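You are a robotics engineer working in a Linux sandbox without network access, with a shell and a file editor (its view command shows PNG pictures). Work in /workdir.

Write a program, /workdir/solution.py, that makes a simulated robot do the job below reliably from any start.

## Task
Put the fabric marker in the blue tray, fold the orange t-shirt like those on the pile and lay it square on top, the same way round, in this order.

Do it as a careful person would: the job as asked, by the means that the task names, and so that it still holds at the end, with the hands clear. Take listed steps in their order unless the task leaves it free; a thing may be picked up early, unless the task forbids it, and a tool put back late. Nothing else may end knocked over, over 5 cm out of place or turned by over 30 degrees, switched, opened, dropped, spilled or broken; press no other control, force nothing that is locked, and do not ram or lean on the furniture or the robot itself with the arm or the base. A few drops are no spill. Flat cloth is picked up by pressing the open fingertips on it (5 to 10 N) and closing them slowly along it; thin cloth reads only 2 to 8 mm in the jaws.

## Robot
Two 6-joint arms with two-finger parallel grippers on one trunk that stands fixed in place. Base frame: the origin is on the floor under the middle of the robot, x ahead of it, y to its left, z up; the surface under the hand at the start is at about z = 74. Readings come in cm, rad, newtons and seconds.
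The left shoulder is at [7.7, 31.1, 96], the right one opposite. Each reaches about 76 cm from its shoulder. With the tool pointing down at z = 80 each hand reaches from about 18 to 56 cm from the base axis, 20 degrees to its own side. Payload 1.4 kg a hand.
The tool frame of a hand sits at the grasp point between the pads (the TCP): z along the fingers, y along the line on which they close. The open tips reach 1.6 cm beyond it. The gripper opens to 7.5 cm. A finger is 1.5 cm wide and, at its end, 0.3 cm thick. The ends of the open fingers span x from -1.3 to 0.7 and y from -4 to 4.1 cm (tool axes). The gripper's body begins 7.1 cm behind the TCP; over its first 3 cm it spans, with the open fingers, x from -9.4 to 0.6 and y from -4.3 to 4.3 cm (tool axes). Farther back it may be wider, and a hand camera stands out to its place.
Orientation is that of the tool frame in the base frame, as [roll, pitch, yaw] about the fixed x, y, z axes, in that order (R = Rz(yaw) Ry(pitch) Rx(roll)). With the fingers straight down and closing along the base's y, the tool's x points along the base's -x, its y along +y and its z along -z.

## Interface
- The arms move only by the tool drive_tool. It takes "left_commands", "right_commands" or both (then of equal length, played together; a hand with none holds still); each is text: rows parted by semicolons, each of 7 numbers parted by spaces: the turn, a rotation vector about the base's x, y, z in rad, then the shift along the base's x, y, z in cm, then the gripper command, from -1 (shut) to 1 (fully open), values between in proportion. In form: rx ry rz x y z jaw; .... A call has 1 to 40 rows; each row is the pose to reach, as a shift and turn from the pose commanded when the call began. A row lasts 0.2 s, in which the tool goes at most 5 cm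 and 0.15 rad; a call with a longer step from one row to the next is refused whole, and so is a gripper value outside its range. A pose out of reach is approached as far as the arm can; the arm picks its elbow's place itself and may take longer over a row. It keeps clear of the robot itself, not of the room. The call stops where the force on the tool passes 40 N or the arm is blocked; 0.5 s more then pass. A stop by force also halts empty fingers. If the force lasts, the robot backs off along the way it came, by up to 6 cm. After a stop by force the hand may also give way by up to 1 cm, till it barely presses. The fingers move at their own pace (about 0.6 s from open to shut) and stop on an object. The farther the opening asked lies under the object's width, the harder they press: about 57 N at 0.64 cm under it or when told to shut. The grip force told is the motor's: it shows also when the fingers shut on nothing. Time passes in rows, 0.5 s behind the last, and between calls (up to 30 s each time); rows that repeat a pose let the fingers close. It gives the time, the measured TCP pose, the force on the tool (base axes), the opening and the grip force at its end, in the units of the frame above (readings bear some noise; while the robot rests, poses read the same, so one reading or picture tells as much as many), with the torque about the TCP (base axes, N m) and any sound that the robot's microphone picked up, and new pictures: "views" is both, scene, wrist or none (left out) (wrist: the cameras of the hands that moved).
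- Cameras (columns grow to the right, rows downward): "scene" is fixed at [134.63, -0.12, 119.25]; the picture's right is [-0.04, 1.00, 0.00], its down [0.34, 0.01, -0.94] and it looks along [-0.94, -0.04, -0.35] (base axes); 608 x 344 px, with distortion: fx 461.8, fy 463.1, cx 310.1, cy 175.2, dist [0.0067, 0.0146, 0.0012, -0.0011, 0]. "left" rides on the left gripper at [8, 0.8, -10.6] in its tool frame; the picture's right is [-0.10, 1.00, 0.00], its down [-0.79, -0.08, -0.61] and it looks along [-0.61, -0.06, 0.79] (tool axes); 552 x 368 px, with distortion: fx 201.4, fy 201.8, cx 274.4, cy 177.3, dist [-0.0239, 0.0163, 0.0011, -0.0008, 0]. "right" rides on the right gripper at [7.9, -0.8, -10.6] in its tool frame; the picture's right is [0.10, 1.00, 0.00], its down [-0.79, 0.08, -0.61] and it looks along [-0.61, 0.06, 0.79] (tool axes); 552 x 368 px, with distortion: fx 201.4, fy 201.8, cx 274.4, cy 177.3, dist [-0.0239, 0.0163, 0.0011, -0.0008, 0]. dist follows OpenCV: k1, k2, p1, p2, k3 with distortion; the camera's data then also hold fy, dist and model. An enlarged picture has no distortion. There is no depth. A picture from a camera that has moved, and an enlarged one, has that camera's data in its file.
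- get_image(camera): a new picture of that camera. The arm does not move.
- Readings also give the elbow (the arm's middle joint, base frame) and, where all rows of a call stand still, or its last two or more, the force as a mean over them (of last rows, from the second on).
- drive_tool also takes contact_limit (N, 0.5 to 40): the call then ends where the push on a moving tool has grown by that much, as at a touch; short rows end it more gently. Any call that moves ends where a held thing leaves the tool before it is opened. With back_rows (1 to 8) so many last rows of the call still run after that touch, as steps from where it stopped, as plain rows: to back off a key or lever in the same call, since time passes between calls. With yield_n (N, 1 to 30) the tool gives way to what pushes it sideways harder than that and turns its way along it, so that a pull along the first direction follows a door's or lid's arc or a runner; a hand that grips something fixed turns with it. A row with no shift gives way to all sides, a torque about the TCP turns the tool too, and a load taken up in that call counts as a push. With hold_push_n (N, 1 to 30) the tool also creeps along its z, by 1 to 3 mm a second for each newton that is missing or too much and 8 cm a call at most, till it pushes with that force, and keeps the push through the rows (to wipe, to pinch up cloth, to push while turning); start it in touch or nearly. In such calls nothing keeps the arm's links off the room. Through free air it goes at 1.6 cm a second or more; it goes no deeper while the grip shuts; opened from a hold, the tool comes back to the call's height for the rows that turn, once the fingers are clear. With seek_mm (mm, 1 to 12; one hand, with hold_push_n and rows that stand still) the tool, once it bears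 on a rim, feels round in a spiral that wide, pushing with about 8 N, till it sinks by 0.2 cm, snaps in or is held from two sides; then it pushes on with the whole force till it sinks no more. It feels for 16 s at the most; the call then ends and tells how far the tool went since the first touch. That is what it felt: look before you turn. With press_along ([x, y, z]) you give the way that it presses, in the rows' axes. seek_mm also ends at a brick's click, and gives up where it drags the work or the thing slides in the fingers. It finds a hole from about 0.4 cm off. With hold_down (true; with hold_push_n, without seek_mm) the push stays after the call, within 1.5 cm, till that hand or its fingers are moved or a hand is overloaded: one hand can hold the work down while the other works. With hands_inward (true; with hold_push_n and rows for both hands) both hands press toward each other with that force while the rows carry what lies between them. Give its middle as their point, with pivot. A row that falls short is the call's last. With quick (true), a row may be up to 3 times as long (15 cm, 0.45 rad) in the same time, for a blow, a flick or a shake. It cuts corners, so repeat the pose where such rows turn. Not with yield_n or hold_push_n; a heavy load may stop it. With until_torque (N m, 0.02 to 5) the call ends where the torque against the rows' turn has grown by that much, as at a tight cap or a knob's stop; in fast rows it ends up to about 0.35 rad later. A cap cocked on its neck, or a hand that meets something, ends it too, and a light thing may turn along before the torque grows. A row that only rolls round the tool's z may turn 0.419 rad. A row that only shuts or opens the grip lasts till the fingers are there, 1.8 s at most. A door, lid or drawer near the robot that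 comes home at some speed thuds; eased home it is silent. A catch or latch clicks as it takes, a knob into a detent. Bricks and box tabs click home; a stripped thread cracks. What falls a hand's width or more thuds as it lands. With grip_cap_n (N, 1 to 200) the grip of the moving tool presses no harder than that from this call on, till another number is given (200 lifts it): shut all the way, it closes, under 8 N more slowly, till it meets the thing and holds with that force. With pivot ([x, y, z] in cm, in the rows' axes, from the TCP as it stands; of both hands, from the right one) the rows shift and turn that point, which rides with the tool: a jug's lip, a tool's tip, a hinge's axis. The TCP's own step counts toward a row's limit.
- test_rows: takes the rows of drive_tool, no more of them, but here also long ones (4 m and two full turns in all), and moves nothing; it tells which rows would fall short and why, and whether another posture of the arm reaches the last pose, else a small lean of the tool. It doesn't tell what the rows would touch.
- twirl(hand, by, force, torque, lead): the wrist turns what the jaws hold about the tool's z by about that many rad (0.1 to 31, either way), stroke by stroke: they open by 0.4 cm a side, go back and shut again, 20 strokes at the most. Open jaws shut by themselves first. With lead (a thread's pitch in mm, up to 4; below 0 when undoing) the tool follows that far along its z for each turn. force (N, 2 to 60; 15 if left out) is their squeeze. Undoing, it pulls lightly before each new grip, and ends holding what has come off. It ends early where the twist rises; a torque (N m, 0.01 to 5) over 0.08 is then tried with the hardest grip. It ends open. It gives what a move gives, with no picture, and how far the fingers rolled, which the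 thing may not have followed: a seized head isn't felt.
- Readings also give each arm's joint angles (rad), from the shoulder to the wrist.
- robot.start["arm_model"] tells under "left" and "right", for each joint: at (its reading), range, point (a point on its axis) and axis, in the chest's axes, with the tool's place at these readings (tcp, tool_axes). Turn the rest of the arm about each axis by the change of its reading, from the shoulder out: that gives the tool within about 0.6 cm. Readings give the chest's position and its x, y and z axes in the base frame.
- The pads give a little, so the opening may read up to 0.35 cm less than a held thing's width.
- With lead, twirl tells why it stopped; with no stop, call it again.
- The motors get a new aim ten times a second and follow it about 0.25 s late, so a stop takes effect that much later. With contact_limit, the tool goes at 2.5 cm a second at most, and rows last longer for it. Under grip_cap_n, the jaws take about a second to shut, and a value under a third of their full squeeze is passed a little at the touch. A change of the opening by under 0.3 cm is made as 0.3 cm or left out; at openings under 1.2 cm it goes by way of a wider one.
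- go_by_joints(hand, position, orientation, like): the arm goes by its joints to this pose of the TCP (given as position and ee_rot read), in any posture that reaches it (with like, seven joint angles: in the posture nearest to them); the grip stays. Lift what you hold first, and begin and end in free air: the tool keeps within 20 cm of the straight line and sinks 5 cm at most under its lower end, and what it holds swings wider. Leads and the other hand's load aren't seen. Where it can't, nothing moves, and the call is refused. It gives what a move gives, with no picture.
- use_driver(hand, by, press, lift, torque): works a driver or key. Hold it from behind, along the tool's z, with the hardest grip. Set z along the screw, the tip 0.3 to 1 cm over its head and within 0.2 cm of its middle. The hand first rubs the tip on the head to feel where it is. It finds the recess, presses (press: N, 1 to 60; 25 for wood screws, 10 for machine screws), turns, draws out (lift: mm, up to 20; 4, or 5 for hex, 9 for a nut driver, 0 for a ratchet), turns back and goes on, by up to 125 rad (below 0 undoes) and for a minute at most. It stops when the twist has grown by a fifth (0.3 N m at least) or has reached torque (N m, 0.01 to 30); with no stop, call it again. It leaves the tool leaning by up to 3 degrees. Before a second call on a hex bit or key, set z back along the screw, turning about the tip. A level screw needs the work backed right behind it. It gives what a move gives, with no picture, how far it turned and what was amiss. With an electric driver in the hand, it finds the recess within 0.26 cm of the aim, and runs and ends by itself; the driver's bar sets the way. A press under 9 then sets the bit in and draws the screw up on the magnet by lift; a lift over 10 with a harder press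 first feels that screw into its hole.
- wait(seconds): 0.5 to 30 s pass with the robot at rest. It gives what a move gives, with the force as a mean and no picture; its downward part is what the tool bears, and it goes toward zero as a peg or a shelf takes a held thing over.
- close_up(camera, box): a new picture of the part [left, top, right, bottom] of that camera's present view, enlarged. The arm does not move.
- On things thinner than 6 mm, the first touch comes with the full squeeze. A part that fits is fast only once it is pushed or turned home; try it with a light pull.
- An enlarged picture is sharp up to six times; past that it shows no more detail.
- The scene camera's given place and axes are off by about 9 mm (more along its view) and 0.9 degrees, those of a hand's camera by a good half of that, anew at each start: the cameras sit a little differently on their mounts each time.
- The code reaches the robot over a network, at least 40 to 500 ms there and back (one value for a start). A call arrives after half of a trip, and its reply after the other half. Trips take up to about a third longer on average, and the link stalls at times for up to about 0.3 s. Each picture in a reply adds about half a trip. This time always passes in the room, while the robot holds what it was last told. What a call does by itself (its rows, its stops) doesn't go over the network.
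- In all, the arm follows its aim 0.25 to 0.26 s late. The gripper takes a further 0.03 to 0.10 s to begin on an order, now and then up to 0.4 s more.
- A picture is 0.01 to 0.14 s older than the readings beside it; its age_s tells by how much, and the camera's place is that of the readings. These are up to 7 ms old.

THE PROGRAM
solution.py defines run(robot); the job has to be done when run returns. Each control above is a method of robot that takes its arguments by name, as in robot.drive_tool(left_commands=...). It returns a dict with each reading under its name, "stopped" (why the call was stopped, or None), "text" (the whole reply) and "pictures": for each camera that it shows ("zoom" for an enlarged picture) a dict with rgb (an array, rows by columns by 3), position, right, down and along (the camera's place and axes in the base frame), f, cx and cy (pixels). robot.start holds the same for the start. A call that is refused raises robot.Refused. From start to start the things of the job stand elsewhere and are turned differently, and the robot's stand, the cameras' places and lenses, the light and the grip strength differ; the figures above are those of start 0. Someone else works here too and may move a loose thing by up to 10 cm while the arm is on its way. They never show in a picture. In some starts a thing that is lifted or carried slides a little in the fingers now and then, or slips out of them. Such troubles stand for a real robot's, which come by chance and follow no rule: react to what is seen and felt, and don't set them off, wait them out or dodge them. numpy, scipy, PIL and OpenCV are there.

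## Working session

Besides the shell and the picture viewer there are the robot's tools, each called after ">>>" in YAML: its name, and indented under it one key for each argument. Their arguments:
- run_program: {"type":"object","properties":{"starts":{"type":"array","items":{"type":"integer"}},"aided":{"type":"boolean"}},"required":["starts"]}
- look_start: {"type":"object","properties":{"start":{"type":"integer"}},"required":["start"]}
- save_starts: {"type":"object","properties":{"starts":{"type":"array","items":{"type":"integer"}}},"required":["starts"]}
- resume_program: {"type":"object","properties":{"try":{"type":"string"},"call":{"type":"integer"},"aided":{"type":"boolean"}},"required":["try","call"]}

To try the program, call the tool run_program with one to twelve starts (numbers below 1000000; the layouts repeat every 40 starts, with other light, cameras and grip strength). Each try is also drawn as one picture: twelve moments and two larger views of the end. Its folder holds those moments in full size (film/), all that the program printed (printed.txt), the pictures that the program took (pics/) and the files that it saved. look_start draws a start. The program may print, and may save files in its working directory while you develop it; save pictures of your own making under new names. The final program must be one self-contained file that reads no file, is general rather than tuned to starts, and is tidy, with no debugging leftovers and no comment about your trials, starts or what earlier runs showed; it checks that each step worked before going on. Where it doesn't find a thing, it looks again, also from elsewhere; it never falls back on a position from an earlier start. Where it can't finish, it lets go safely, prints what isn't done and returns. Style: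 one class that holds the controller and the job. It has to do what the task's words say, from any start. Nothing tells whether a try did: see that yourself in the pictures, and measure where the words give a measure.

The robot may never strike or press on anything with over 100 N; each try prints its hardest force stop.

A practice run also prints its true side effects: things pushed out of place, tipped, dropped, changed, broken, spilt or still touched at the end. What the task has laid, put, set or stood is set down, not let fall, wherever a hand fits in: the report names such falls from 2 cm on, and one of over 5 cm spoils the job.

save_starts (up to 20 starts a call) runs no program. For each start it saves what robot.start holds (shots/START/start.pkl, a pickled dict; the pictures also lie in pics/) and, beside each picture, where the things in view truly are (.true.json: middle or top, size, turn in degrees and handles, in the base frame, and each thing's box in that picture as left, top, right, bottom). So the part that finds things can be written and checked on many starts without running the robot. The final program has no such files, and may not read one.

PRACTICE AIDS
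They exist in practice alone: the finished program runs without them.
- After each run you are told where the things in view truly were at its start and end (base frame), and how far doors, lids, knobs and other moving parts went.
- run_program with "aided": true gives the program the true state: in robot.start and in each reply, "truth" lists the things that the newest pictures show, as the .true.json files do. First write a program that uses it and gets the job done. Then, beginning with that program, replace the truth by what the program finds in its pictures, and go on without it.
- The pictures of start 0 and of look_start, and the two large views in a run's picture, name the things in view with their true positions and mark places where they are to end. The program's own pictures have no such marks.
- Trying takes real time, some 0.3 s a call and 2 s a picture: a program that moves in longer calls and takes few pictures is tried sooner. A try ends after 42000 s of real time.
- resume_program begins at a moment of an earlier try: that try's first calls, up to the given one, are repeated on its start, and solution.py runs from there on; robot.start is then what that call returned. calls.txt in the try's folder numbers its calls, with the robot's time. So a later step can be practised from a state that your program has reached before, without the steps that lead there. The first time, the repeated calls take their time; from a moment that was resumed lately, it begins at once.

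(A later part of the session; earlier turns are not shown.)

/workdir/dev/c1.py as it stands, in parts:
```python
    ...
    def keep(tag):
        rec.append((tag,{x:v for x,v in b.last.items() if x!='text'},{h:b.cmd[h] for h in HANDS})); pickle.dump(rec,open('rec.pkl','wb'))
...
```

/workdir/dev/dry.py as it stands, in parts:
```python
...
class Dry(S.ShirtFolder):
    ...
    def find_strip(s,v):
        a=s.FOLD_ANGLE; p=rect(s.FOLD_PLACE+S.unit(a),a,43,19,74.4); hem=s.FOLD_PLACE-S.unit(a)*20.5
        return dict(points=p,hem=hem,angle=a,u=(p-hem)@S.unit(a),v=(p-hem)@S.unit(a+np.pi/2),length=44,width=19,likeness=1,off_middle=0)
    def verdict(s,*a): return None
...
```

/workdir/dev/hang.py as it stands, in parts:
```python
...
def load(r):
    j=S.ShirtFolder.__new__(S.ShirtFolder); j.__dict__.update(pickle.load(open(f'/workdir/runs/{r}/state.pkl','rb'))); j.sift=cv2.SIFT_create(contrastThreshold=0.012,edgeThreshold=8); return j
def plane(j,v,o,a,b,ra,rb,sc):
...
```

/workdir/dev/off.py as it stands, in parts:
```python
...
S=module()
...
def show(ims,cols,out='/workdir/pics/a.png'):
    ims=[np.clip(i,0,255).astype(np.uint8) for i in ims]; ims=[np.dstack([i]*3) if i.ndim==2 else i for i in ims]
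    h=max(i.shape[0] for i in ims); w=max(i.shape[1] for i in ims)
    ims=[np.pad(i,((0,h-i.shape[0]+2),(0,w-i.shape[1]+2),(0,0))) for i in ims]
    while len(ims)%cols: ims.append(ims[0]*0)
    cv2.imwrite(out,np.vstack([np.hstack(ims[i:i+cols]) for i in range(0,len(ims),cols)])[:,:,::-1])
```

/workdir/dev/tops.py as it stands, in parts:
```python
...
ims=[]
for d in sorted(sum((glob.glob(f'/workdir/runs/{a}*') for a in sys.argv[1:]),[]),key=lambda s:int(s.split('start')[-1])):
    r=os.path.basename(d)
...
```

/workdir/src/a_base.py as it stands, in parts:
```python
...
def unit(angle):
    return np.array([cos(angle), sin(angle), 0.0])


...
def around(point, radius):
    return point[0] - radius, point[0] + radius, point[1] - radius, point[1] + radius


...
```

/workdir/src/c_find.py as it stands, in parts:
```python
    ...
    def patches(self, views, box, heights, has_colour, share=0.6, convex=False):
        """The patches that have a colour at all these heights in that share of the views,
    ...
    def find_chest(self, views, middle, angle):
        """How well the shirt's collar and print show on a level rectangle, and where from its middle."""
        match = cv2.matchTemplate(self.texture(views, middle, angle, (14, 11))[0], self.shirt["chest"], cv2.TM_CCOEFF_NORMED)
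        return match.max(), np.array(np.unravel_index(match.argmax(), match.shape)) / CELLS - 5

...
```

View /workdir/pics/a.png

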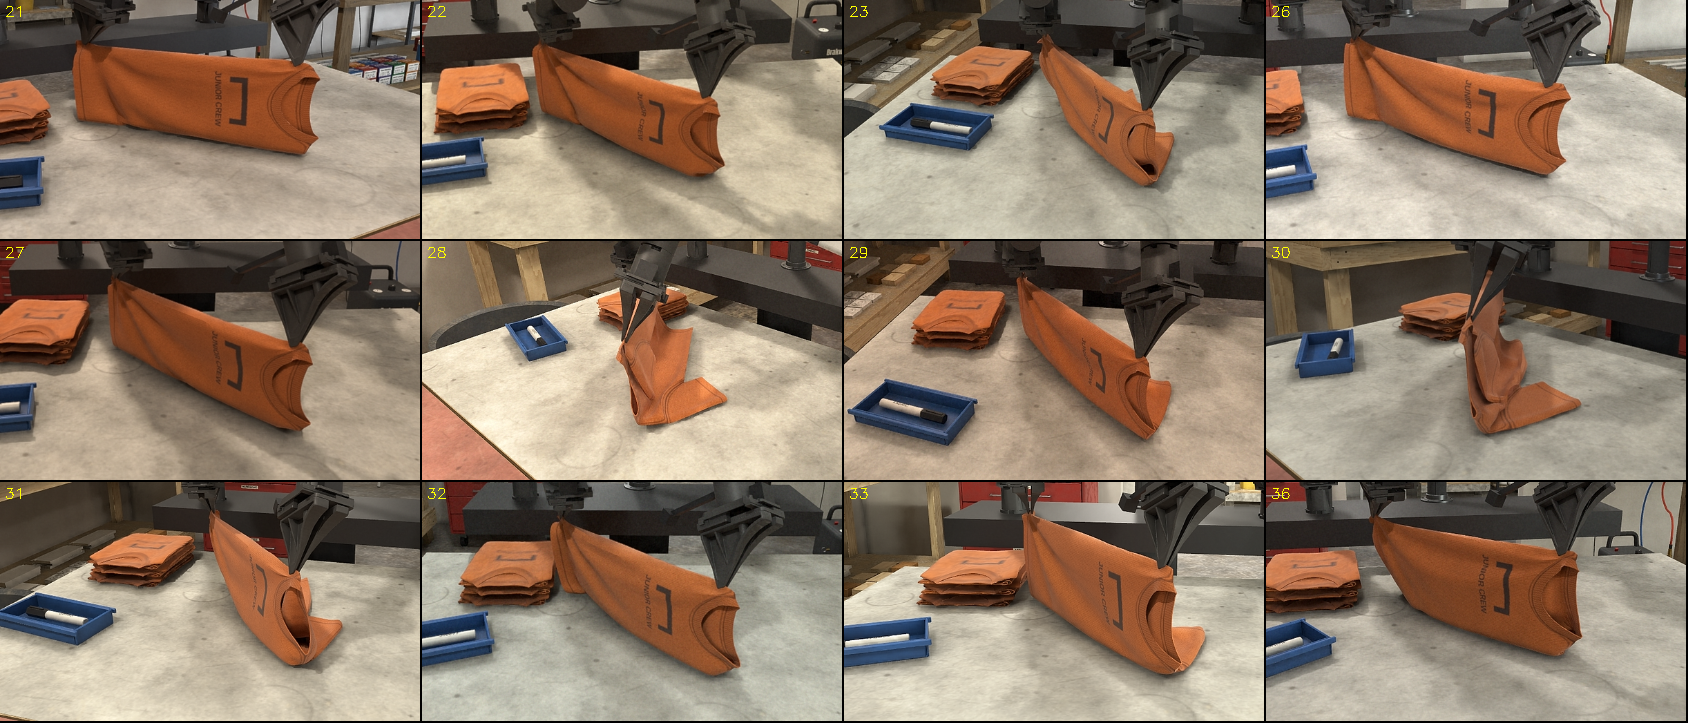

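View /workdir/runs/020_start26/film.png

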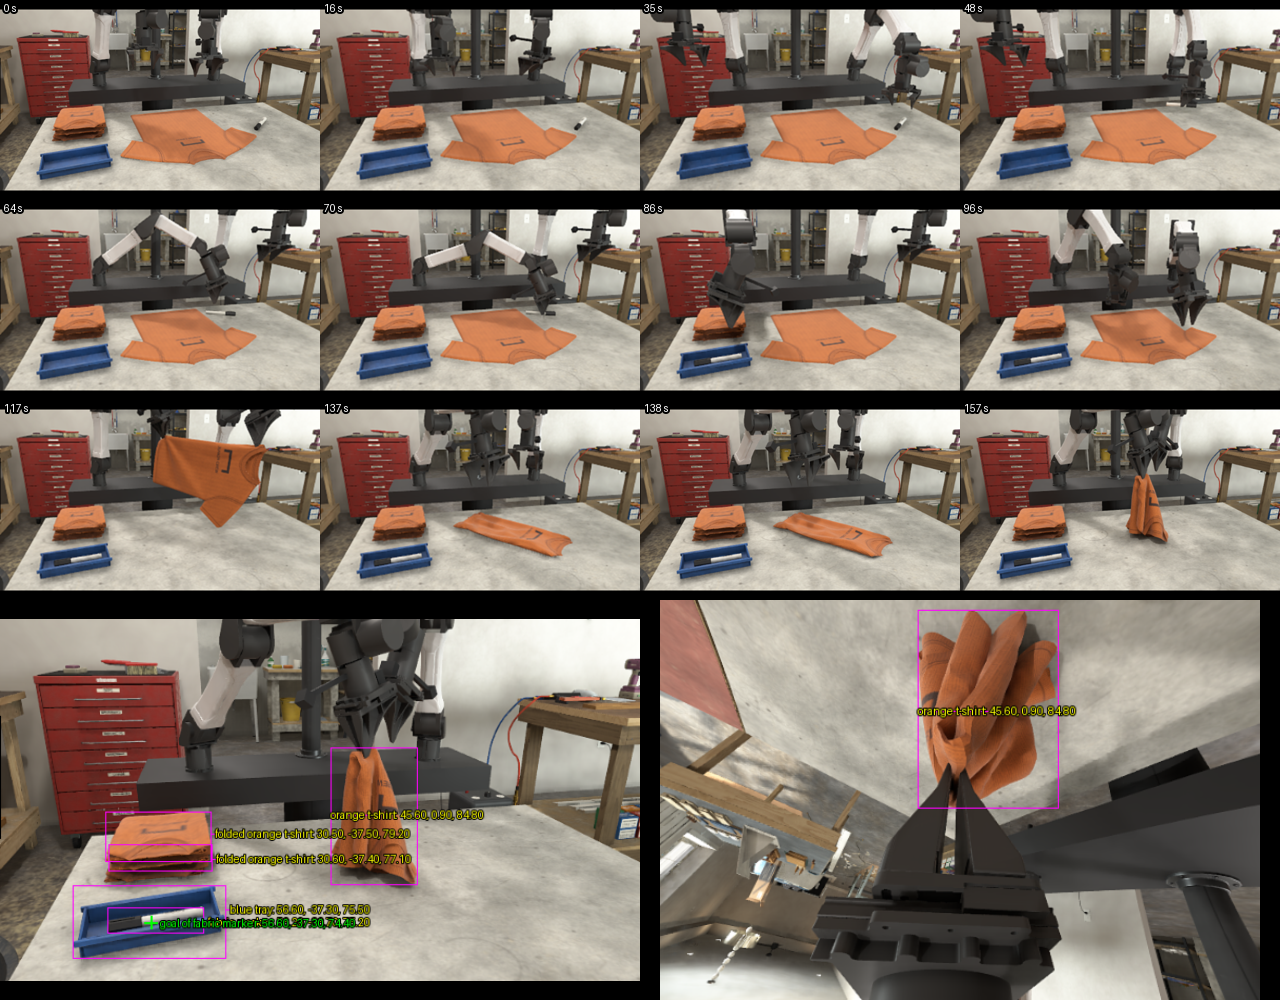

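```bash
cd /workdir/dev && for k in 30 32 23 36 31; do echo == $k; grep "^press\|^pinch\|STOP" ../runs/020_start$k/out.txt | cut -c1-420; done; grep -n -B2 -A3 "held" ../runs/020_start26/calls.txt | cut -c1-300 | tail; tail -5 ../runs/020_start26/calls.txt | cut -c1-600
```

```text
== 30
pinch:1065 t=103.4 real=385 | l [60.4 10.2 76.4] d[-0.2 -0.1 0. ] a0 w3.20 Fz0 | r [22.4 7. 77.2] d[0.2 0.3 0.2] a1 w3.20 Fz1
press:1060 t=113.1 real=1140 | l [60.5 10.2 74.5] d[-0. -0.1 0.5] a0 w0.38 Fz12 | r [22. 6.6 74.9] d[-0.2 -0.2 0.2] a0 w0.31 Fz10
pinch:1073 t=114.9 real=1263 | l [60.6 10.3 75.6] d[0.1 0. 0.6] a1 w0.34 Fz0 | r [21.8 6.6 75.3] d[-0.4 -0.2 -0.3] a1 w0.29 Fz-0
pinch:1065 t=147.9 real=1771 | l [38.2 8.2 76.4] d[-1. 0.8 -0.5] a3 w4.90 Fz-1 | r [47.4 -1.9 77. ] d[ 0.3 -0.5 0.1] a0 w5.06 Fz2
press:1060 t=151.7 real=1882 | l [38.1 8. 74.9] d[0. 0. 0.] a0 w3.26 Fz1 | r [47.5 -2.3 74.8] d[0. 0. 0.] a0 w3.22 Fz0 STOP stopped in row 12 (left hand): the held ..stopped in row 12 (left hand): the held thing left the tool; the commanded pose is now the measured one[]
press:1060 t=153.1 real=1945 | l [38.3 8. 74.6] d[-0.9 0.5 0.1] a2 w0.52 Fz16 | r [47.7 -2.2 74.5] d[ 0.6 -0.7 -0. ] a1 w0.47 Fz10
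pinch:1073 t=154.8 real=2040 | l [38.4 7.9 75. ] d[-0.7 0.5 -0.5] a2 w0.47 Fz0 | r [47.8 -2.2 74.8] d[ 0.7 -0.7 -0.7] a1 w0.40 Fz0
== 32
pinch:1065 t=109.1 real=387 | l [60. 10.2 76.5] d[-0.3 -0. 0.1] a0 w3.20 Fz-0 | r [21.7 7.9 77.2] d[0. 0.2 0.2] a1 w3.20 Fz-1
press:1060 t=118.9 real=1027 | l [60.4 10.1 74.7] d[ 0.2 -0.2 0.7] a0 w0.31 Fz13 | r [21.5 7.7 75.4] d[-0.2 0.1 0.7] a0 w0.27 Fz11
pinch:1073 t=120.8 real=1159 | l [60.4 10.2 75.5] d[ 0.2 -0. 0.5] a0 w0.31 Fz-1 | r [21.3 7.6 75.7] d[-0.3 -0. 0.1] a1 w0.27 Fz-0
pinch:1065 t=156.2 real=1728 | l [39.1 7.7 76.9] d[-0.1 -0. -0. ] a0 w4.91 Fz0 | r [47.2 -1.3 77. ] d[-0. -0. 0.1] a0 w4.95 Fz1
press:1060 t=161.0 real=1887 | l [39.8 7.2 75.3] d[0. 0. 0.] a0 w1.91 Fz1 | r [47. -1.3 75.1] d[0. 0. 0.] a0 w1.83 Fz1 STOP stopped in row 14 (right hand): the held..stopped in row 14 (right hand): the held thing left the tool; the commanded pose is now the measured one[]
press:1060 t=163.3 real=2005 | l [39.3 7.5 74.9] d[ 0.1 -0.2 0.3] a1 w0.62 Fz14 | r [47. -1.3 74.8] d[-0.2 -0. 0.2] a1 w0.43 Fz11
pinch:1073 t=165.2 real=2086 | l [39.2 7.6 75.7] d[ 0. -0.1 0.2] a1 w0.62 Fz-2 | r [47. -1.3 75.3] d[-0.1 -0. -0.2] a1 w0.43 Fz-0
== 23
pinch:1065 t=99.9 real=368 | l [59.5 10.5 76.3] d[-0.3 0. -0.2] a0 w3.24 Fz-0 | r [20.8 6.9 77.1] d[0. 0. 0.1] a1 w3.16 Fz0
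press:1060 t=114.1 real=1387 | l [59.8 10.4 74.3] d[ 0.1 -0.1 0.3] a0 w0.28 Fz10 | r [20.7 7.2 75.3] d[-0.1 0.3 0.6] a1 w0.20 Fz12
pinch:1073 t=115.8 real=1452 | l [59.9 10.5 75.4] d[ 0.2 -0. 0.4] a0 w0.28 Fz-0 | r [20.6 7.3 75.7] d[-0.1 0.4 0.1] a1 w0.18 Fz-0
pinch:1065 t=147.3 real=1885 | l [39.8 8. 76.8] d[-0. 0.1 -0.1] a0 w5.16 Fz1 | r [47.2 -1. 76.8] d[-0.1 -0. -0.1] a0 w4.92 Fz0
press:1060 t=152.9 real=2117 | l [39.5 8. 74.6] d[-0.2 0.1 0. ] a0 w0.36 Fz10 | r [47.8 -0.6 74.8] d[0.4 0.4 0.3] a1 w0.30 Fz11
pinch:1073 t=154.6 real=2201 | l [39.6 8. 75.4] d[-0.2 0.1 -0.1] a0 w0.36 Fz-1 | r [47.7 -0.6 75.7] d[0.4 0.4 0.2] a1 w0.28 Fz0
pinch:1076 t=160.6 real=2434 | r [47.1 -0.9 76.9] d[-0.2 0.1 -0.5] a0 w5.04 Fz-1
pinch:1065 t=161.5 real=2464 | r [47.1 -0.9 76.6] d[-0.2 0.1 -0.3] a0 w5.04 Fz-0
press:1060 t=170.4 real=2833 | r [47.8 -0.7 74.8] d[0.5 0.3 0.2] a1 w0.66 Fz12
pinch:1073 t=172.0 real=2877 | l [39.6 8. 75.5] d[-0.1 0. -0. ] a0 w0.36 Fz-1 | r [47.8 -0.8 76.2] d[0.5 0.2 0.7] a1 w0.60 Fz-1
== 36
pinch:1065 t=106.1 real=409 | l [59.1 10.6 76.6] d[-0.1 -0.1 0.1] a0 w3.19 Fz0 | r [20.3 8.2 77.1] d[0.1 0.1 0.1] a0 w3.19 Fz0
press:1060 t=115.8 real=1235 | l [59.2 10.7 74.2] d[-0. -0. 0.1] a0 w0.38 Fz10 | r [19.9 7.9 75.3] d[-0.3 -0.1 0.6] a1 w0.27 Fz13
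pinch:1073 t=117.5 real=1353 | l [59.1 10.8 75. ] d[-0.1 0.1 -0. ] a0 w0.36 Fz0 | r [19.8 8. 75.7] d[-0.4 -0.1 0.1] a1 w0.25 Fz0
pinch:1065 t=150.8 real=1868 | l [39.6 8. 77. ] d[0. 0.1 0.1] a0 w5.08 Fz0 | r [47.2 -1.7 76.2] d[-0.4 -0.4 -0.7] a1 w4.91 Fz0
press:1060 t=156.1 real=2095 | l [39.1 7.9 74.4] d[-0.4 0.1 -0.2] a1 w0.32 Fz12 | r [47.6 -1.1 74.6] d[0. 0.2 0.1] a1 w0.57 Fz9
pinch:1073 t=157.8 real=2184 | l [39.2 8.1 75.2] d[-0.4 0.2 -0.3] a1 w0.32 Fz-2 | r [47.7 -1. 75.6] d[0.1 0.3 0.1] a1 w0.57 Fz-0
pinch:1076 t=160.1 real=2300 | l [39.6 7.8 77.3] d[ 0.1 -0.1 -0.1] a1 w5.04 Fz-2
pinch:1065 t=161.0 real=2342 | l [39.9 7.6 77.2] d[ 0.3 -0.3 0.3] a1 w5.04 Fz1
press:1060 t=166.1 real=2588 | l [38.9 8.1 74.3] d[-0.6 0.2 -0.2] a1 w0.36 Fz15
pinch:1073 t=167.9 real=2683 | l [39. 8.2 75. ] d[-0.5 0.4 -0.5] a0 w0.36 Fz-2 | r [47.7 -1. 75.7] d[0.1 0.3 0.2] a1 w0.57 Fz-0
== 31
pinch:1065 t=99.8 real=380 | l [60.5 10.1 76.6] d[-0. -0.1 0.2] a0 w3.22 Fz1 | r [21.8 6.4 77.2] d[-0. 0.1 0.2] a0 w3.16 Fz1
press:1060 t=119.2 real=1596 | l [60.5 10.2 74.4] d[0.1 0. 0.3] a0 w0.34 Fz12 | r [21.8 6.6 74.7] d[ 0. 0.3 -0. ] a1 w0.31 Fz11
pinch:1073 t=121.3 real=1687 | l [60.5 10.2 74.9] d[ 0. 0.1 -0.1] a0 w0.34 Fz1 | r [21.6 6.3 75.3] d[-0.3 0. -0.3] a1 w0.22 Fz-1
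pinch:1065 t=152.9 real=2157 | l [39.8 8.1 76.9] d[-0. 0. 0.] a0 w4.96 Fz1 | r [47.5 -1.7 76.9] d[-0.3 -0.2 0. ] a1 w4.93 Fz-0
press:1060 t=158.4 real=2396 | l [39.6 8.1 74.5] d[-0.2 0. -0. ] a0 w0.36 Fz9 | r [48.2 -1.1 74.4] d[ 0.4 0.4 -0.1] a1 w0.53 Fz10
pinch:1073 t=160.2 real=2479 | l [39.5 8. 75.2] d[-0.2 -0. -0.3] a0 w0.36 Fz-1 | r [48.1 -1.2 75.4] d[ 0.3 0.3 -0.1] a0 w0.53 Fz-0
71 141.0 s drive_tool
72 142.2 s drive_tool
73 152.0 s drive_tool
74 154.2 s drive_tool
75 156.8 s drive_tool
```

```bash
cd /workdir/dev && python3 - <<'E'
from hang import *
for k in (21,22,23,27,28,29,30,31,32,33,36):
    j=load(f'020_start{k}')
    for n in('strip','final'):
        for t in j.keep['truth '+n]:
            if t['name']=='orange t-shirt' or (k==21 and n=='final'): print(k,n,{a:b for a,b in t.items() if a not in('box','name') or k==21})
E
```

```text
21 strip {'name': 'orange t-shirt', 'centre': [44.4, 5.1, 74.7], 'corners': [[56.3, 23.8, 74.8], [21.4, -3.3, 74.8], [33.3, -16.5, 75.2], [64.3, 12.4, 74.5]], 'top_z': 76.1, 'own_corners': [[25.7, -8.8, 74.2], [29.0, -11.8, 74.2], [47.5, 17.1, 74.1], [57.5, 7.3, 75.0]], 'lies_open': 0.51, 'neck': [58.7, 19.0, 74.2]}
21 final {'name': 'fabric marker', 'centre': [54.8, -41.0, 75.2], 'size': [13.6, 2.0, 1.7], 'yaw': 75.0, 'tilt': 0, 'foot_top_z': [74.4, 76.1]}
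21 final {'name': 'blue tray', 'top': [55.3, -41.2, 74.4], 'size': [17.0, 7.0], 'yaw': -105.0}
21 final {'name': 'orange t-shirt', 'centre': [29.8, -33.9, 81.6], 'corners': [[39.9, -24.3, 80.4], [20.8, -25.8, 81.4], [19.8, -42.8, 81.2], [40.7, -43.2, 80.9]], 'top_z': 83.8, 'own_corners': [[38.2, -29.9, 81.3], [38.6, -37.7, 80.7], [34.0, -32.9, 80.9], [36.1, -38.7, 82.2]], 'lies_open': 0.29, 'neck': [41.3, -34.1, 80.4]}
21 final {'name': 'folded orange t-shirt', 'centre': [30.5, -34.2, 79.2], 'size': [18.9, 22.9, 2.1], 'yaw': -92.0, 'tilt': 0, 'foot_top_z': [78.2, 80.2]}
21 final {'name': 'folded orange t-shirt', 'centre': [30.3, -34.3, 77.1], 'size': [18.9, 22.9, 2.1], 'yaw': -91.0, 'tilt': 0, 'foot_top_z': [75.8, 78.3]}
21 final {'name': 'folded orange t-shirt', 'centre': [30.9, -35.1, 75.0], 'size': [18.9, 22.9, 2.1], 'yaw': -94.0, 'tilt': 0, 'foot_top_z': [73.8, 76.2]}
21 final {'name': 'blue tray', 'centre': [55.3, -41.2, 75.5], 'size': [20.0, 10.0, 3.0], 'yaw': -105.0, 'tilt': 0, 'foot_top_z': [74.0, 77.0]}
22 strip {'centre': [45.1, 4.9, 74.8], 'corners': [[53.7, 23.9, 74.1], [22.2, -3.2, 75.5], [33.7, -16.8, 75.3], [64.4, 14.9, 74.3]], 'top_z': 76.9, 'own_corners': [[26.9, -9.0, 74.2], [30.5, -13.3, 74.2], [48.2, 15.6, 74.1], [57.5, 8.1, 74.7]], 'lies_open': 0.52, 'neck': [59.8, 18.3, 74.2]}
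22 final {'centre': [30.1, -30.5, 81.6], 'corners': [[38.0, -18.4, 79.6], [19.7, -23.2, 82.1], [22.5, -40.4, 80.1], [40.5, -39.1, 82.4]], 'top_z': 84.0, 'own_corners': [[35.5, -25.6, 80.8], [38.4, -37.1, 80.7], [34.8, -28.6, 81.3], [37.9, -31.8, 80.9]], 'lies_open': 0.3, 'neck': [41.1, -27.8, 80.4]}
23 strip {'centre': [46.5, 4.3, 75.1], 'corners': [[55.1, 23.1, 74.9], [21.9, -4.0, 74.2], [35.6, -14.4, 74.8], [63.4, 9.6, 75.1]], 'top_z': 78.2, 'own_corners': [[28.3, -9.0, 74.2], [33.8, -8.9, 74.2], [49.0, 12.1, 74.1], [55.1, 9.2, 74.5]], 'lies_open': 0.5, 'neck': [59.9, 18.0, 74.2]}
23 final {'centre': [29.7, -36.7, 81.7], 'corners': [[22.3, -25.5, 82.1], [19.1, -44.6, 80.9], [37.3, -46.8, 82.0], [41.9, -27.9, 80.7]], 'top_z': 84.8, 'own_corners': [[38.2, -36.9, 81.4], [34.4, -42.2, 80.4], [33.2, -34.7, 82.0], [33.4, -40.6, 82.5]], 'lies_open': 0.28, 'neck': [41.9, -36.8, 80.4]}
27 strip {'centre': [44.5, 4.2, 74.7], 'corners': [[54.8, 22.9, 74.9], [20.9, -2.5, 74.5], [32.6, -17.1, 75.2], [64.1, 12.3, 74.9]], 'top_z': 76.5, 'own_corners': [[24.5, -8.3, 74.2], [29.1, -13.2, 74.1], [47.9, 15.8, 74.1], [57.6, 6.4, 74.5]], 'lies_open': 0.51, 'neck': [59.3, 17.6, 74.2]}
27 final {'centre': [29.6, -33.8, 81.6], 'corners': [[21.5, -24.1, 81.6], [19.0, -40.9, 82.4], [39.5, -43.2, 82.6], [41.5, -26.5, 80.6]], 'top_z': 83.9, 'own_corners': [[39.6, -28.7, 80.5], [38.0, -41.0, 81.4], [34.3, -33.0, 80.8], [34.2, -40.5, 83.3]], 'lies_open': 0.28, 'neck': [40.6, -35.5, 80.5]}
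28 strip {'centre': [45.3, 5.4, 74.7], 'corners': [[54.3, 24.4, 74.8], [22.1, -2.9, 74.7], [33.6, -16.1, 74.6], [65.2, 12.4, 74.9]], 'top_z': 76.3, 'own_corners': [[26.4, -8.3, 74.3], [29.2, -10.7, 74.1], [49.2, 17.6, 74.1], [58.2, 7.7, 75.5]], 'lies_open': 0.52, 'neck': [60.0, 18.8, 74.2]}
28 final {'centre': [30.3, -28.7, 81.8], 'corners': [[21.5, -19.6, 82.6], [19.7, -35.3, 82.7], [40.4, -38.3, 80.9], [42.2, -21.2, 81.0]], 'top_z': 84.1, 'own_corners': [[38.2, -25.8, 82.1], [36.8, -35.6, 80.6], [36.6, -26.8, 80.8], [36.3, -32.7, 82.8]], 'lies_open': 0.28, 'neck': [41.7, -29.3, 80.4]}
29 strip {'centre': [45.1, 4.7, 74.7], 'corners': [[57.0, 23.6, 74.7], [21.7, -3.4, 74.6], [33.0, -16.3, 75.2], [64.9, 11.7, 75.3]], 'top_z': 76.1, 'own_corners': [[25.9, -8.9, 74.4], [29.1, -11.3, 74.1], [49.1, 16.3, 74.1], [57.9, 6.1, 74.7]], 'lies_open': 0.51, 'neck': [59.4, 18.6, 74.2]}
29 final {'centre': [31.0, -34.2, 81.7], 'corners': [[41.4, -24.4, 80.4], [21.3, -26.7, 82.4], [22.1, -43.5, 81.6], [42.9, -42.3, 80.9]], 'top_z': 83.9, 'own_corners': [[39.4, -28.1, 80.6], [38.9, -38.3, 80.7], [34.2, -31.7, 81.6], [37.3, -39.4, 81.9]], 'lies_open': 0.28, 'neck': [42.9, -33.2, 80.4]}
30 strip {'centre': [43.9, 4.7, 74.8], 'corners': [[53.0, 23.9, 74.8], [21.0, -2.7, 74.6], [33.7, -17.1, 74.3], [63.1, 14.6, 74.6]], 'top_z': 76.8, 'own_corners': [[25.9, -9.2, 74.2], [30.9, -14.8, 74.1], [47.4, 14.4, 74.1], [56.5, 8.1, 75.4]], 'lies_open': 0.53, 'neck': [58.6, 18.1, 74.2]}
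30 final {'centre': [31.1, -35.3, 81.7], 'corners': [[40.3, -24.1, 80.0], [20.8, -29.5, 82.7], [22.2, -44.8, 80.8], [42.0, -42.4, 81.7]], 'top_z': 84.1, 'own_corners': [[38.0, -30.7, 81.2], [39.9, -43.0, 81.2], [35.7, -33.8, 81.5], [37.8, -37.5, 80.9]], 'lies_open': 0.3, 'neck': [42.8, -32.8, 80.3]}
31 strip {'centre': [45.8, 4.7, 75.0], 'corners': [[54.6, 23.3, 74.8], [21.4, -3.3, 74.5], [33.6, -14.5, 74.2], [62.8, 9.3, 75.3]], 'top_z': 78.4, 'own_corners': [[27.7, -8.7, 74.2], [32.1, -8.8, 74.1], [49.2, 12.6, 74.1], [54.5, 9.5, 74.5]], 'lies_open': 0.5, 'neck': [59.5, 18.2, 74.2]}
31 final {'centre': [30.5, -38.5, 82.0], 'corners': [[41.9, -30.3, 82.0], [21.8, -28.6, 80.5], [20.7, -46.1, 82.4], [39.7, -46.5, 83.1]], 'top_z': 85.1, 'own_corners': [[37.3, -37.4, 81.6], [35.9, -44.2, 80.7], [36.1, -40.1, 81.5], [35.1, -41.9, 81.5]], 'lies_open': 0.28, 'neck': [43.5, -37.8, 80.5]}
32 strip {'centre': [44.2, 4.8, 74.8], 'corners': [[54.3, 23.7, 74.9], [20.9, -2.7, 75.3], [33.4, -15.2, 75.1], [63.7, 15.2, 75.1]], 'top_z': 77.3, 'own_corners': [[24.1, -7.7, 74.2], [31.2, -13.3, 74.2], [47.8, 15.7, 74.1], [56.7, 7.5, 74.8]], 'lies_open': 0.52, 'neck': [59.0, 18.2, 74.2]}
32 final {'centre': [31.0, -28.3, 81.7], 'corners': [[42.0, -19.6, 81.6], [21.3, -19.8, 82.4], [21.3, -36.8, 81.3], [43.6, -33.5, 82.4]], 'top_z': 84.4, 'own_corners': [[41.0, -22.3, 81.0], [38.9, -34.1, 81.8], [35.8, -26.4, 81.2], [36.4, -32.8, 83.8]], 'lies_open': 0.28, 'neck': [42.1, -28.5, 80.5]}
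33 strip {'centre': [44.4, 4.4, 74.7], 'corners': [[54.0, 23.5, 74.9], [21.1, -3.7, 75.3], [33.4, -17.8, 75.0], [64.2, 14.4, 74.2]], 'top_z': 76.3, 'own_corners': [[24.9, -8.5, 74.2], [29.5, -13.8, 74.1], [47.3, 15.6, 74.1], [57.3, 6.4, 75.6]], 'lies_open': 0.52, 'neck': [59.5, 17.7, 74.2]}
33 final {'centre': [28.6, -30.5, 81.6], 'corners': [[37.4, -19.3, 79.7], [19.8, -23.2, 83.1], [20.2, -40.1, 82.8], [42.8, -34.9, 80.1]], 'top_z': 84.3, 'own_corners': [[36.3, -24.4, 80.6], [37.5, -38.4, 81.0], [32.4, -30.4, 80.7], [36.2, -32.5, 81.4]], 'lies_open': 0.29, 'neck': [40.8, -29.6, 80.4]}
36 strip {'centre': [46.9, 4.6, 75.1], 'corners': [[54.6, 23.3, 75.2], [22.7, -4.5, 74.2], [32.7, -15.3, 74.6], [64.4, 10.3, 75.4]], 'top_z': 78.2, 'own_corners': [[28.4, -8.5, 74.2], [31.1, -7.3, 74.2], [50.4, 14.0, 74.1], [56.0, 9.9, 74.4]], 'lies_open': 0.5, 'neck': [60.2, 18.3, 74.2]}
36 final {'centre': [29.6, -30.7, 81.7], 'corners': [[38.8, -20.4, 81.0], [20.8, -22.0, 83.9], [22.4, -40.6, 81.0], [39.3, -39.6, 81.6]], 'top_z': 84.9, 'own_corners': [[36.9, -27.6, 80.7], [38.2, -35.1, 80.8], [35.4, -28.7, 81.4], [35.1, -33.3, 82.3]], 'lies_open': 0.29, 'neck': [42.0, -28.7, 80.9]}
```

```bash
cd /workdir/dev && cat > side.py <<'E'
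"""side.py run-prefix : the finished pile from the scene camera"""
from hang import *
import glob,os
from off import show
ims=[]
for d in sorted(sum((glob.glob(f'/workdir/runs/{a}*') for a in sys.argv[1:]),[]),key=lambda s:int(s.split('start')[-1])):
    r=os.path.basename(d)
    if not os.path.exists(d+'/state.pkl'): continue
    j=load(r)
    if 'final' not in j.keep: continue
    v=j.keep['final'][-1]
    im=cv2.resize(v['rgb'],(440,int(440*v['rgb'].shape[0]/v['rgb'].shape[1])),interpolation=cv2.INTER_AREA); cv2.putText(im,r[9:],(4,16),0,.5,(255,255,0),1); ims.append(im)
show(ims,4)
E
python3 side.py 020
```

```text
(no output)
```

View /workdir/pics/a.png

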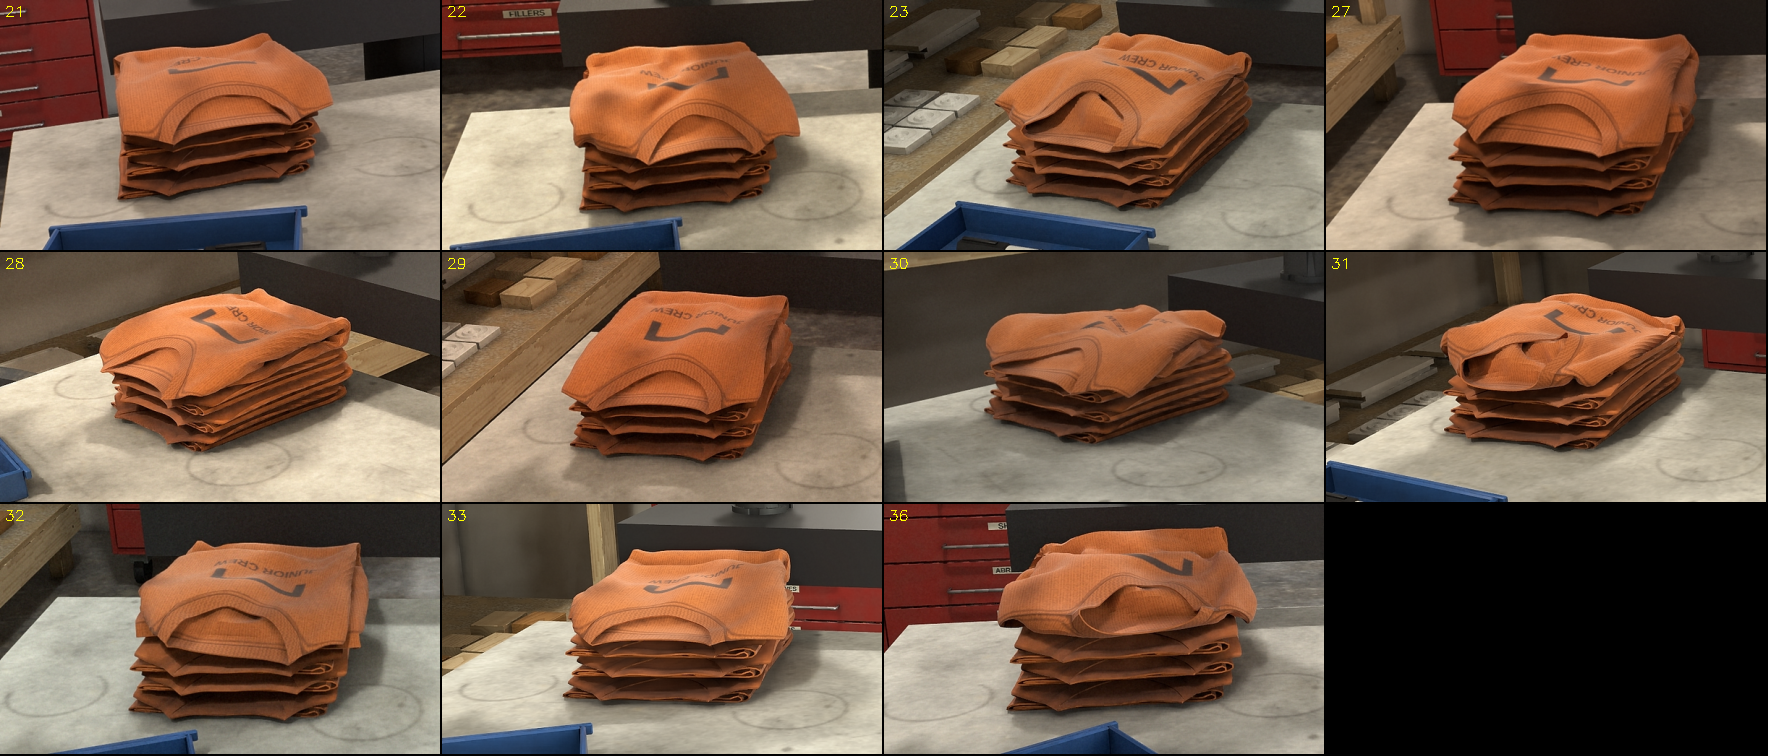

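```bash
cd /workdir/dev && cat > tab.py <<'E'
"""tab.py run-prefix... : pinch readings, strip edges and the finished outline"""
from hang import *
import glob,os
for d in sorted(sum((glob.glob(f'/workdir/runs/{a}*') for a in sys.argv[1:]),[]),key=lambda s:(s.split('/')[-1][:3],int(s.split('start')[-1]))):
    r=os.path.basename(d)
    if not os.path.exists(d+'/state.pkl'): continue
    j=load(r); L=open(d+'/out.txt').read().split('\n'); o=r.replace('_start',' ').ljust(7)
    w=[ '/'.join(re.findall(r' w([\d.]+)',l)) for a,l in zip(L,L[1:]) if a.startswith('press') and l.startswith('pinch')]
    o+=' '.join(w).ljust(40)
    if 'strip' in j.keep:
        s=j.keep['strip']; us=np.arange(3,38,2.); e=np.array([[s['v'][abs(s['u']-u)<.5].min(),s['v'][abs(s['u']-u)<.5].max()] if (abs(s['u']-u)<.5).any() else [0,0] for u in us])
        bow=np.ptp(e-np.array([np.polyval(np.polyfit(us,e.mean(1),1),us)]).T,axis=0)
        o+=' strip w%.1f L%.1f bow %.1f %.1f off %+.1f like %.2f'%(s['width'],s['length'],*bow,s['off_middle'],s['likeness'])
        if 'truth strip' in j.keep: o+=' z%.1f'%[t for t in j.keep['truth strip'] if t['name']=='orange t-shirt'][0]['top_z']
    if 'final' in j.keep:
        p=j.pile; V=j.keep['final']; pts=j.patches(V[:2],S.around(p['middle'],20),[p['middle'][2]+1.2],S.is_orange,0.85)[0]
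        u=(pts-p['middle'])@S.unit(p['angle']); v=(pts-p['middle'])@S.unit(p['angle']+np.pi/2)
        lk=max((j.find_chest(V[:2],p['middle']+S.UP*h,p['angle'])+(h,) for h in(2,2.5,3,3.5)),key=lambda x:x[0])
        o+=' | u %.1f %.1f v %.1f %.1f W%.1f like %.2f off %+.1f %+.1f'%(u.min(),u.max(),v.min(),v.max(),np.ptp(v),lk[0],*lk[1])
        if 'truth final' in j.keep: o+=' z%.1f'%[t for t in j.keep['truth final'] if t['name']=='orange t-shirt'][0]['top_z']
    print(o, L[0].split(' ',2)[-1].replace("'",'').replace(': ','=') if '-v' in sys.argv else '')
E
python3 tab.py 018 019 020
```

```text
019 0                                           strip w18.4 L43.4 bow 2.1 1.0 off +0.5 like 0.69 | u -11.0 11.9 v -10.5 11.6 W22.1 like 0.95 off +1.5 +0.0 
019 7                                           strip w18.9 L43.8 bow 1.0 2.3 off +0.2 like 0.75 | u -11.8 11.2 v -10.4 12.3 W22.7 like 0.94 off +0.2 +0.2 
019 8                                           strip w18.3 L43.3 bow 1.0 0.6 off +0.2 like 0.81 | u -11.0 12.1 v -9.5 10.5 W20.0 like 0.94 off +1.2 -0.5 
019 12                                          
019 13                                          strip w18.6 L43.7 bow 0.6 1.6 off +0.0 like 0.86 | u -11.0 12.3 v -10.8 11.5 W22.3 like 0.79 off +1.8 +0.0 
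019 14                                          
019 15                                          strip w19.2 L43.1 bow 1.6 0.5 off +0.0 like 0.81 | u -11.5 11.5 v -10.9 11.2 W22.1 like 0.94 off +1.0 -0.8 
019 16                                          
019 17                                          strip w18.5 L43.9 bow 1.1 1.5 off -0.2 like 0.58 | u -12.2 11.2 v -10.1 11.1 W21.2 like 0.90 off +0.2 -1.2 
019 18                                          strip w19.3 L42.8 bow 2.8 2.3 off +0.8 like 0.56 | u -12.7 11.1 v -12.0 9.0 W21.0 like 0.67 off -0.8 -0.5 
019 19                                          strip w18.2 L43.1 bow 1.4 0.8 off +0.2 like 0.44 | u -13.2 10.3 v -9.7 11.3 W21.0 like 0.35 off -3.5 +1.5 
019 20                                          strip w18.7 L43.5 bow 1.2 0.4 off +0.8 like 0.77 | u -11.3 12.1 v -9.9 10.8 W20.7 like 0.91 off +1.5 +1.0 
020 21 0.39/0.36 0.75/0.81                      strip w18.2 L43.7 bow 1.0 1.3 off +0.0 like 0.87 z76.1 | u -10.8 12.2 v -9.4 10.5 W19.9 like 0.95 off +1.8 +0.0 z83.8 
020 22 0.33/0.27 0.48/0.51                      strip w18.6 L43.8 bow 1.5 1.0 off +1.0 like 0.74 z76.9 | u -11.5 12.8 v -10.5 11.4 W21.9 like 0.75 off +1.5 +1.2 z84.0 
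020 23 0.28/0.18 0.36/0.28 0.36/0.60            strip w18.1 L42.7 bow 2.5 0.8 off +1.2 like 0.59 z78.2 | u -11.5 11.8 v -11.3 8.9 W20.3 like 0.84 off +0.0 +1.0 z84.8 
020 26 0.38/0.30 1.20/0.47                      strip w18.0 L43.3 bow 1.1 1.2 off +1.0 like 0.83 z76.6 
020 27 0.35/0.30 0.53/0.60                      strip w18.1 L43.8 bow 1.1 1.1 off +0.8 like 0.78 z76.5 | u -11.2 11.8 v -9.4 10.9 W20.3 like 0.92 off +1.0 +0.5 z83.9 
020 28 0.34/0.30 0.49/0.57                      strip w17.5 L43.4 bow 0.7 0.5 off +0.5 like 0.69 z76.3 | u -11.5 11.6 v -10.1 9.8 W19.9 like 0.96 off +1.2 +0.5 z84.1 
020 29 0.34/0.32 0.48/0.61                      strip w18.3 L44.3 bow 1.3 1.1 off +1.0 like 0.87 z76.1 | u -11.6 12.0 v -9.5 9.7 W19.2 like 0.91 off +1.8 +0.2 z83.9 
020 30 0.34/0.29 0.47/0.40                      strip w18.4 L43.2 bow 1.0 0.4 off +1.2 like 0.73 z76.8 | u -11.5 12.6 v -10.1 11.4 W21.5 like 0.90 off +1.5 +1.8 z84.1 
020 31 0.34/0.22 0.36/0.53                      strip w18.1 L42.8 bow 1.8 0.7 off +1.2 like 0.64 z78.4 | u -11.0 12.7 v -11.3 9.6 W20.9 like 0.90 off +0.2 +1.5 z85.1 
020 32 0.31/0.27 0.62/0.43                      strip w18.6 L43.3 bow 1.5 0.9 off +1.0 like 0.73 z77.3 | u -10.8 12.2 v -10.0 10.5 W20.5 like 0.93 off +1.0 +0.2 z84.4 
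020 33 0.32/0.30 0.59/0.54                      strip w18.5 L43.9 bow 0.8 1.5 off +0.0 like 0.87 z76.3 | u -11.2 12.1 v -10.8 10.5 W21.3 like 0.92 off +1.5 +0.0 z84.3 
020 36 0.36/0.25 0.32/0.57 0.36/0.57            strip w18.7 L43.1 bow 2.7 1.6 off +0.5 like 0.48 z78.2 | u -11.3 12.2 v -10.9 10.7 W21.6 like 0.61 off -0.5 +1.2 z84.9 
```

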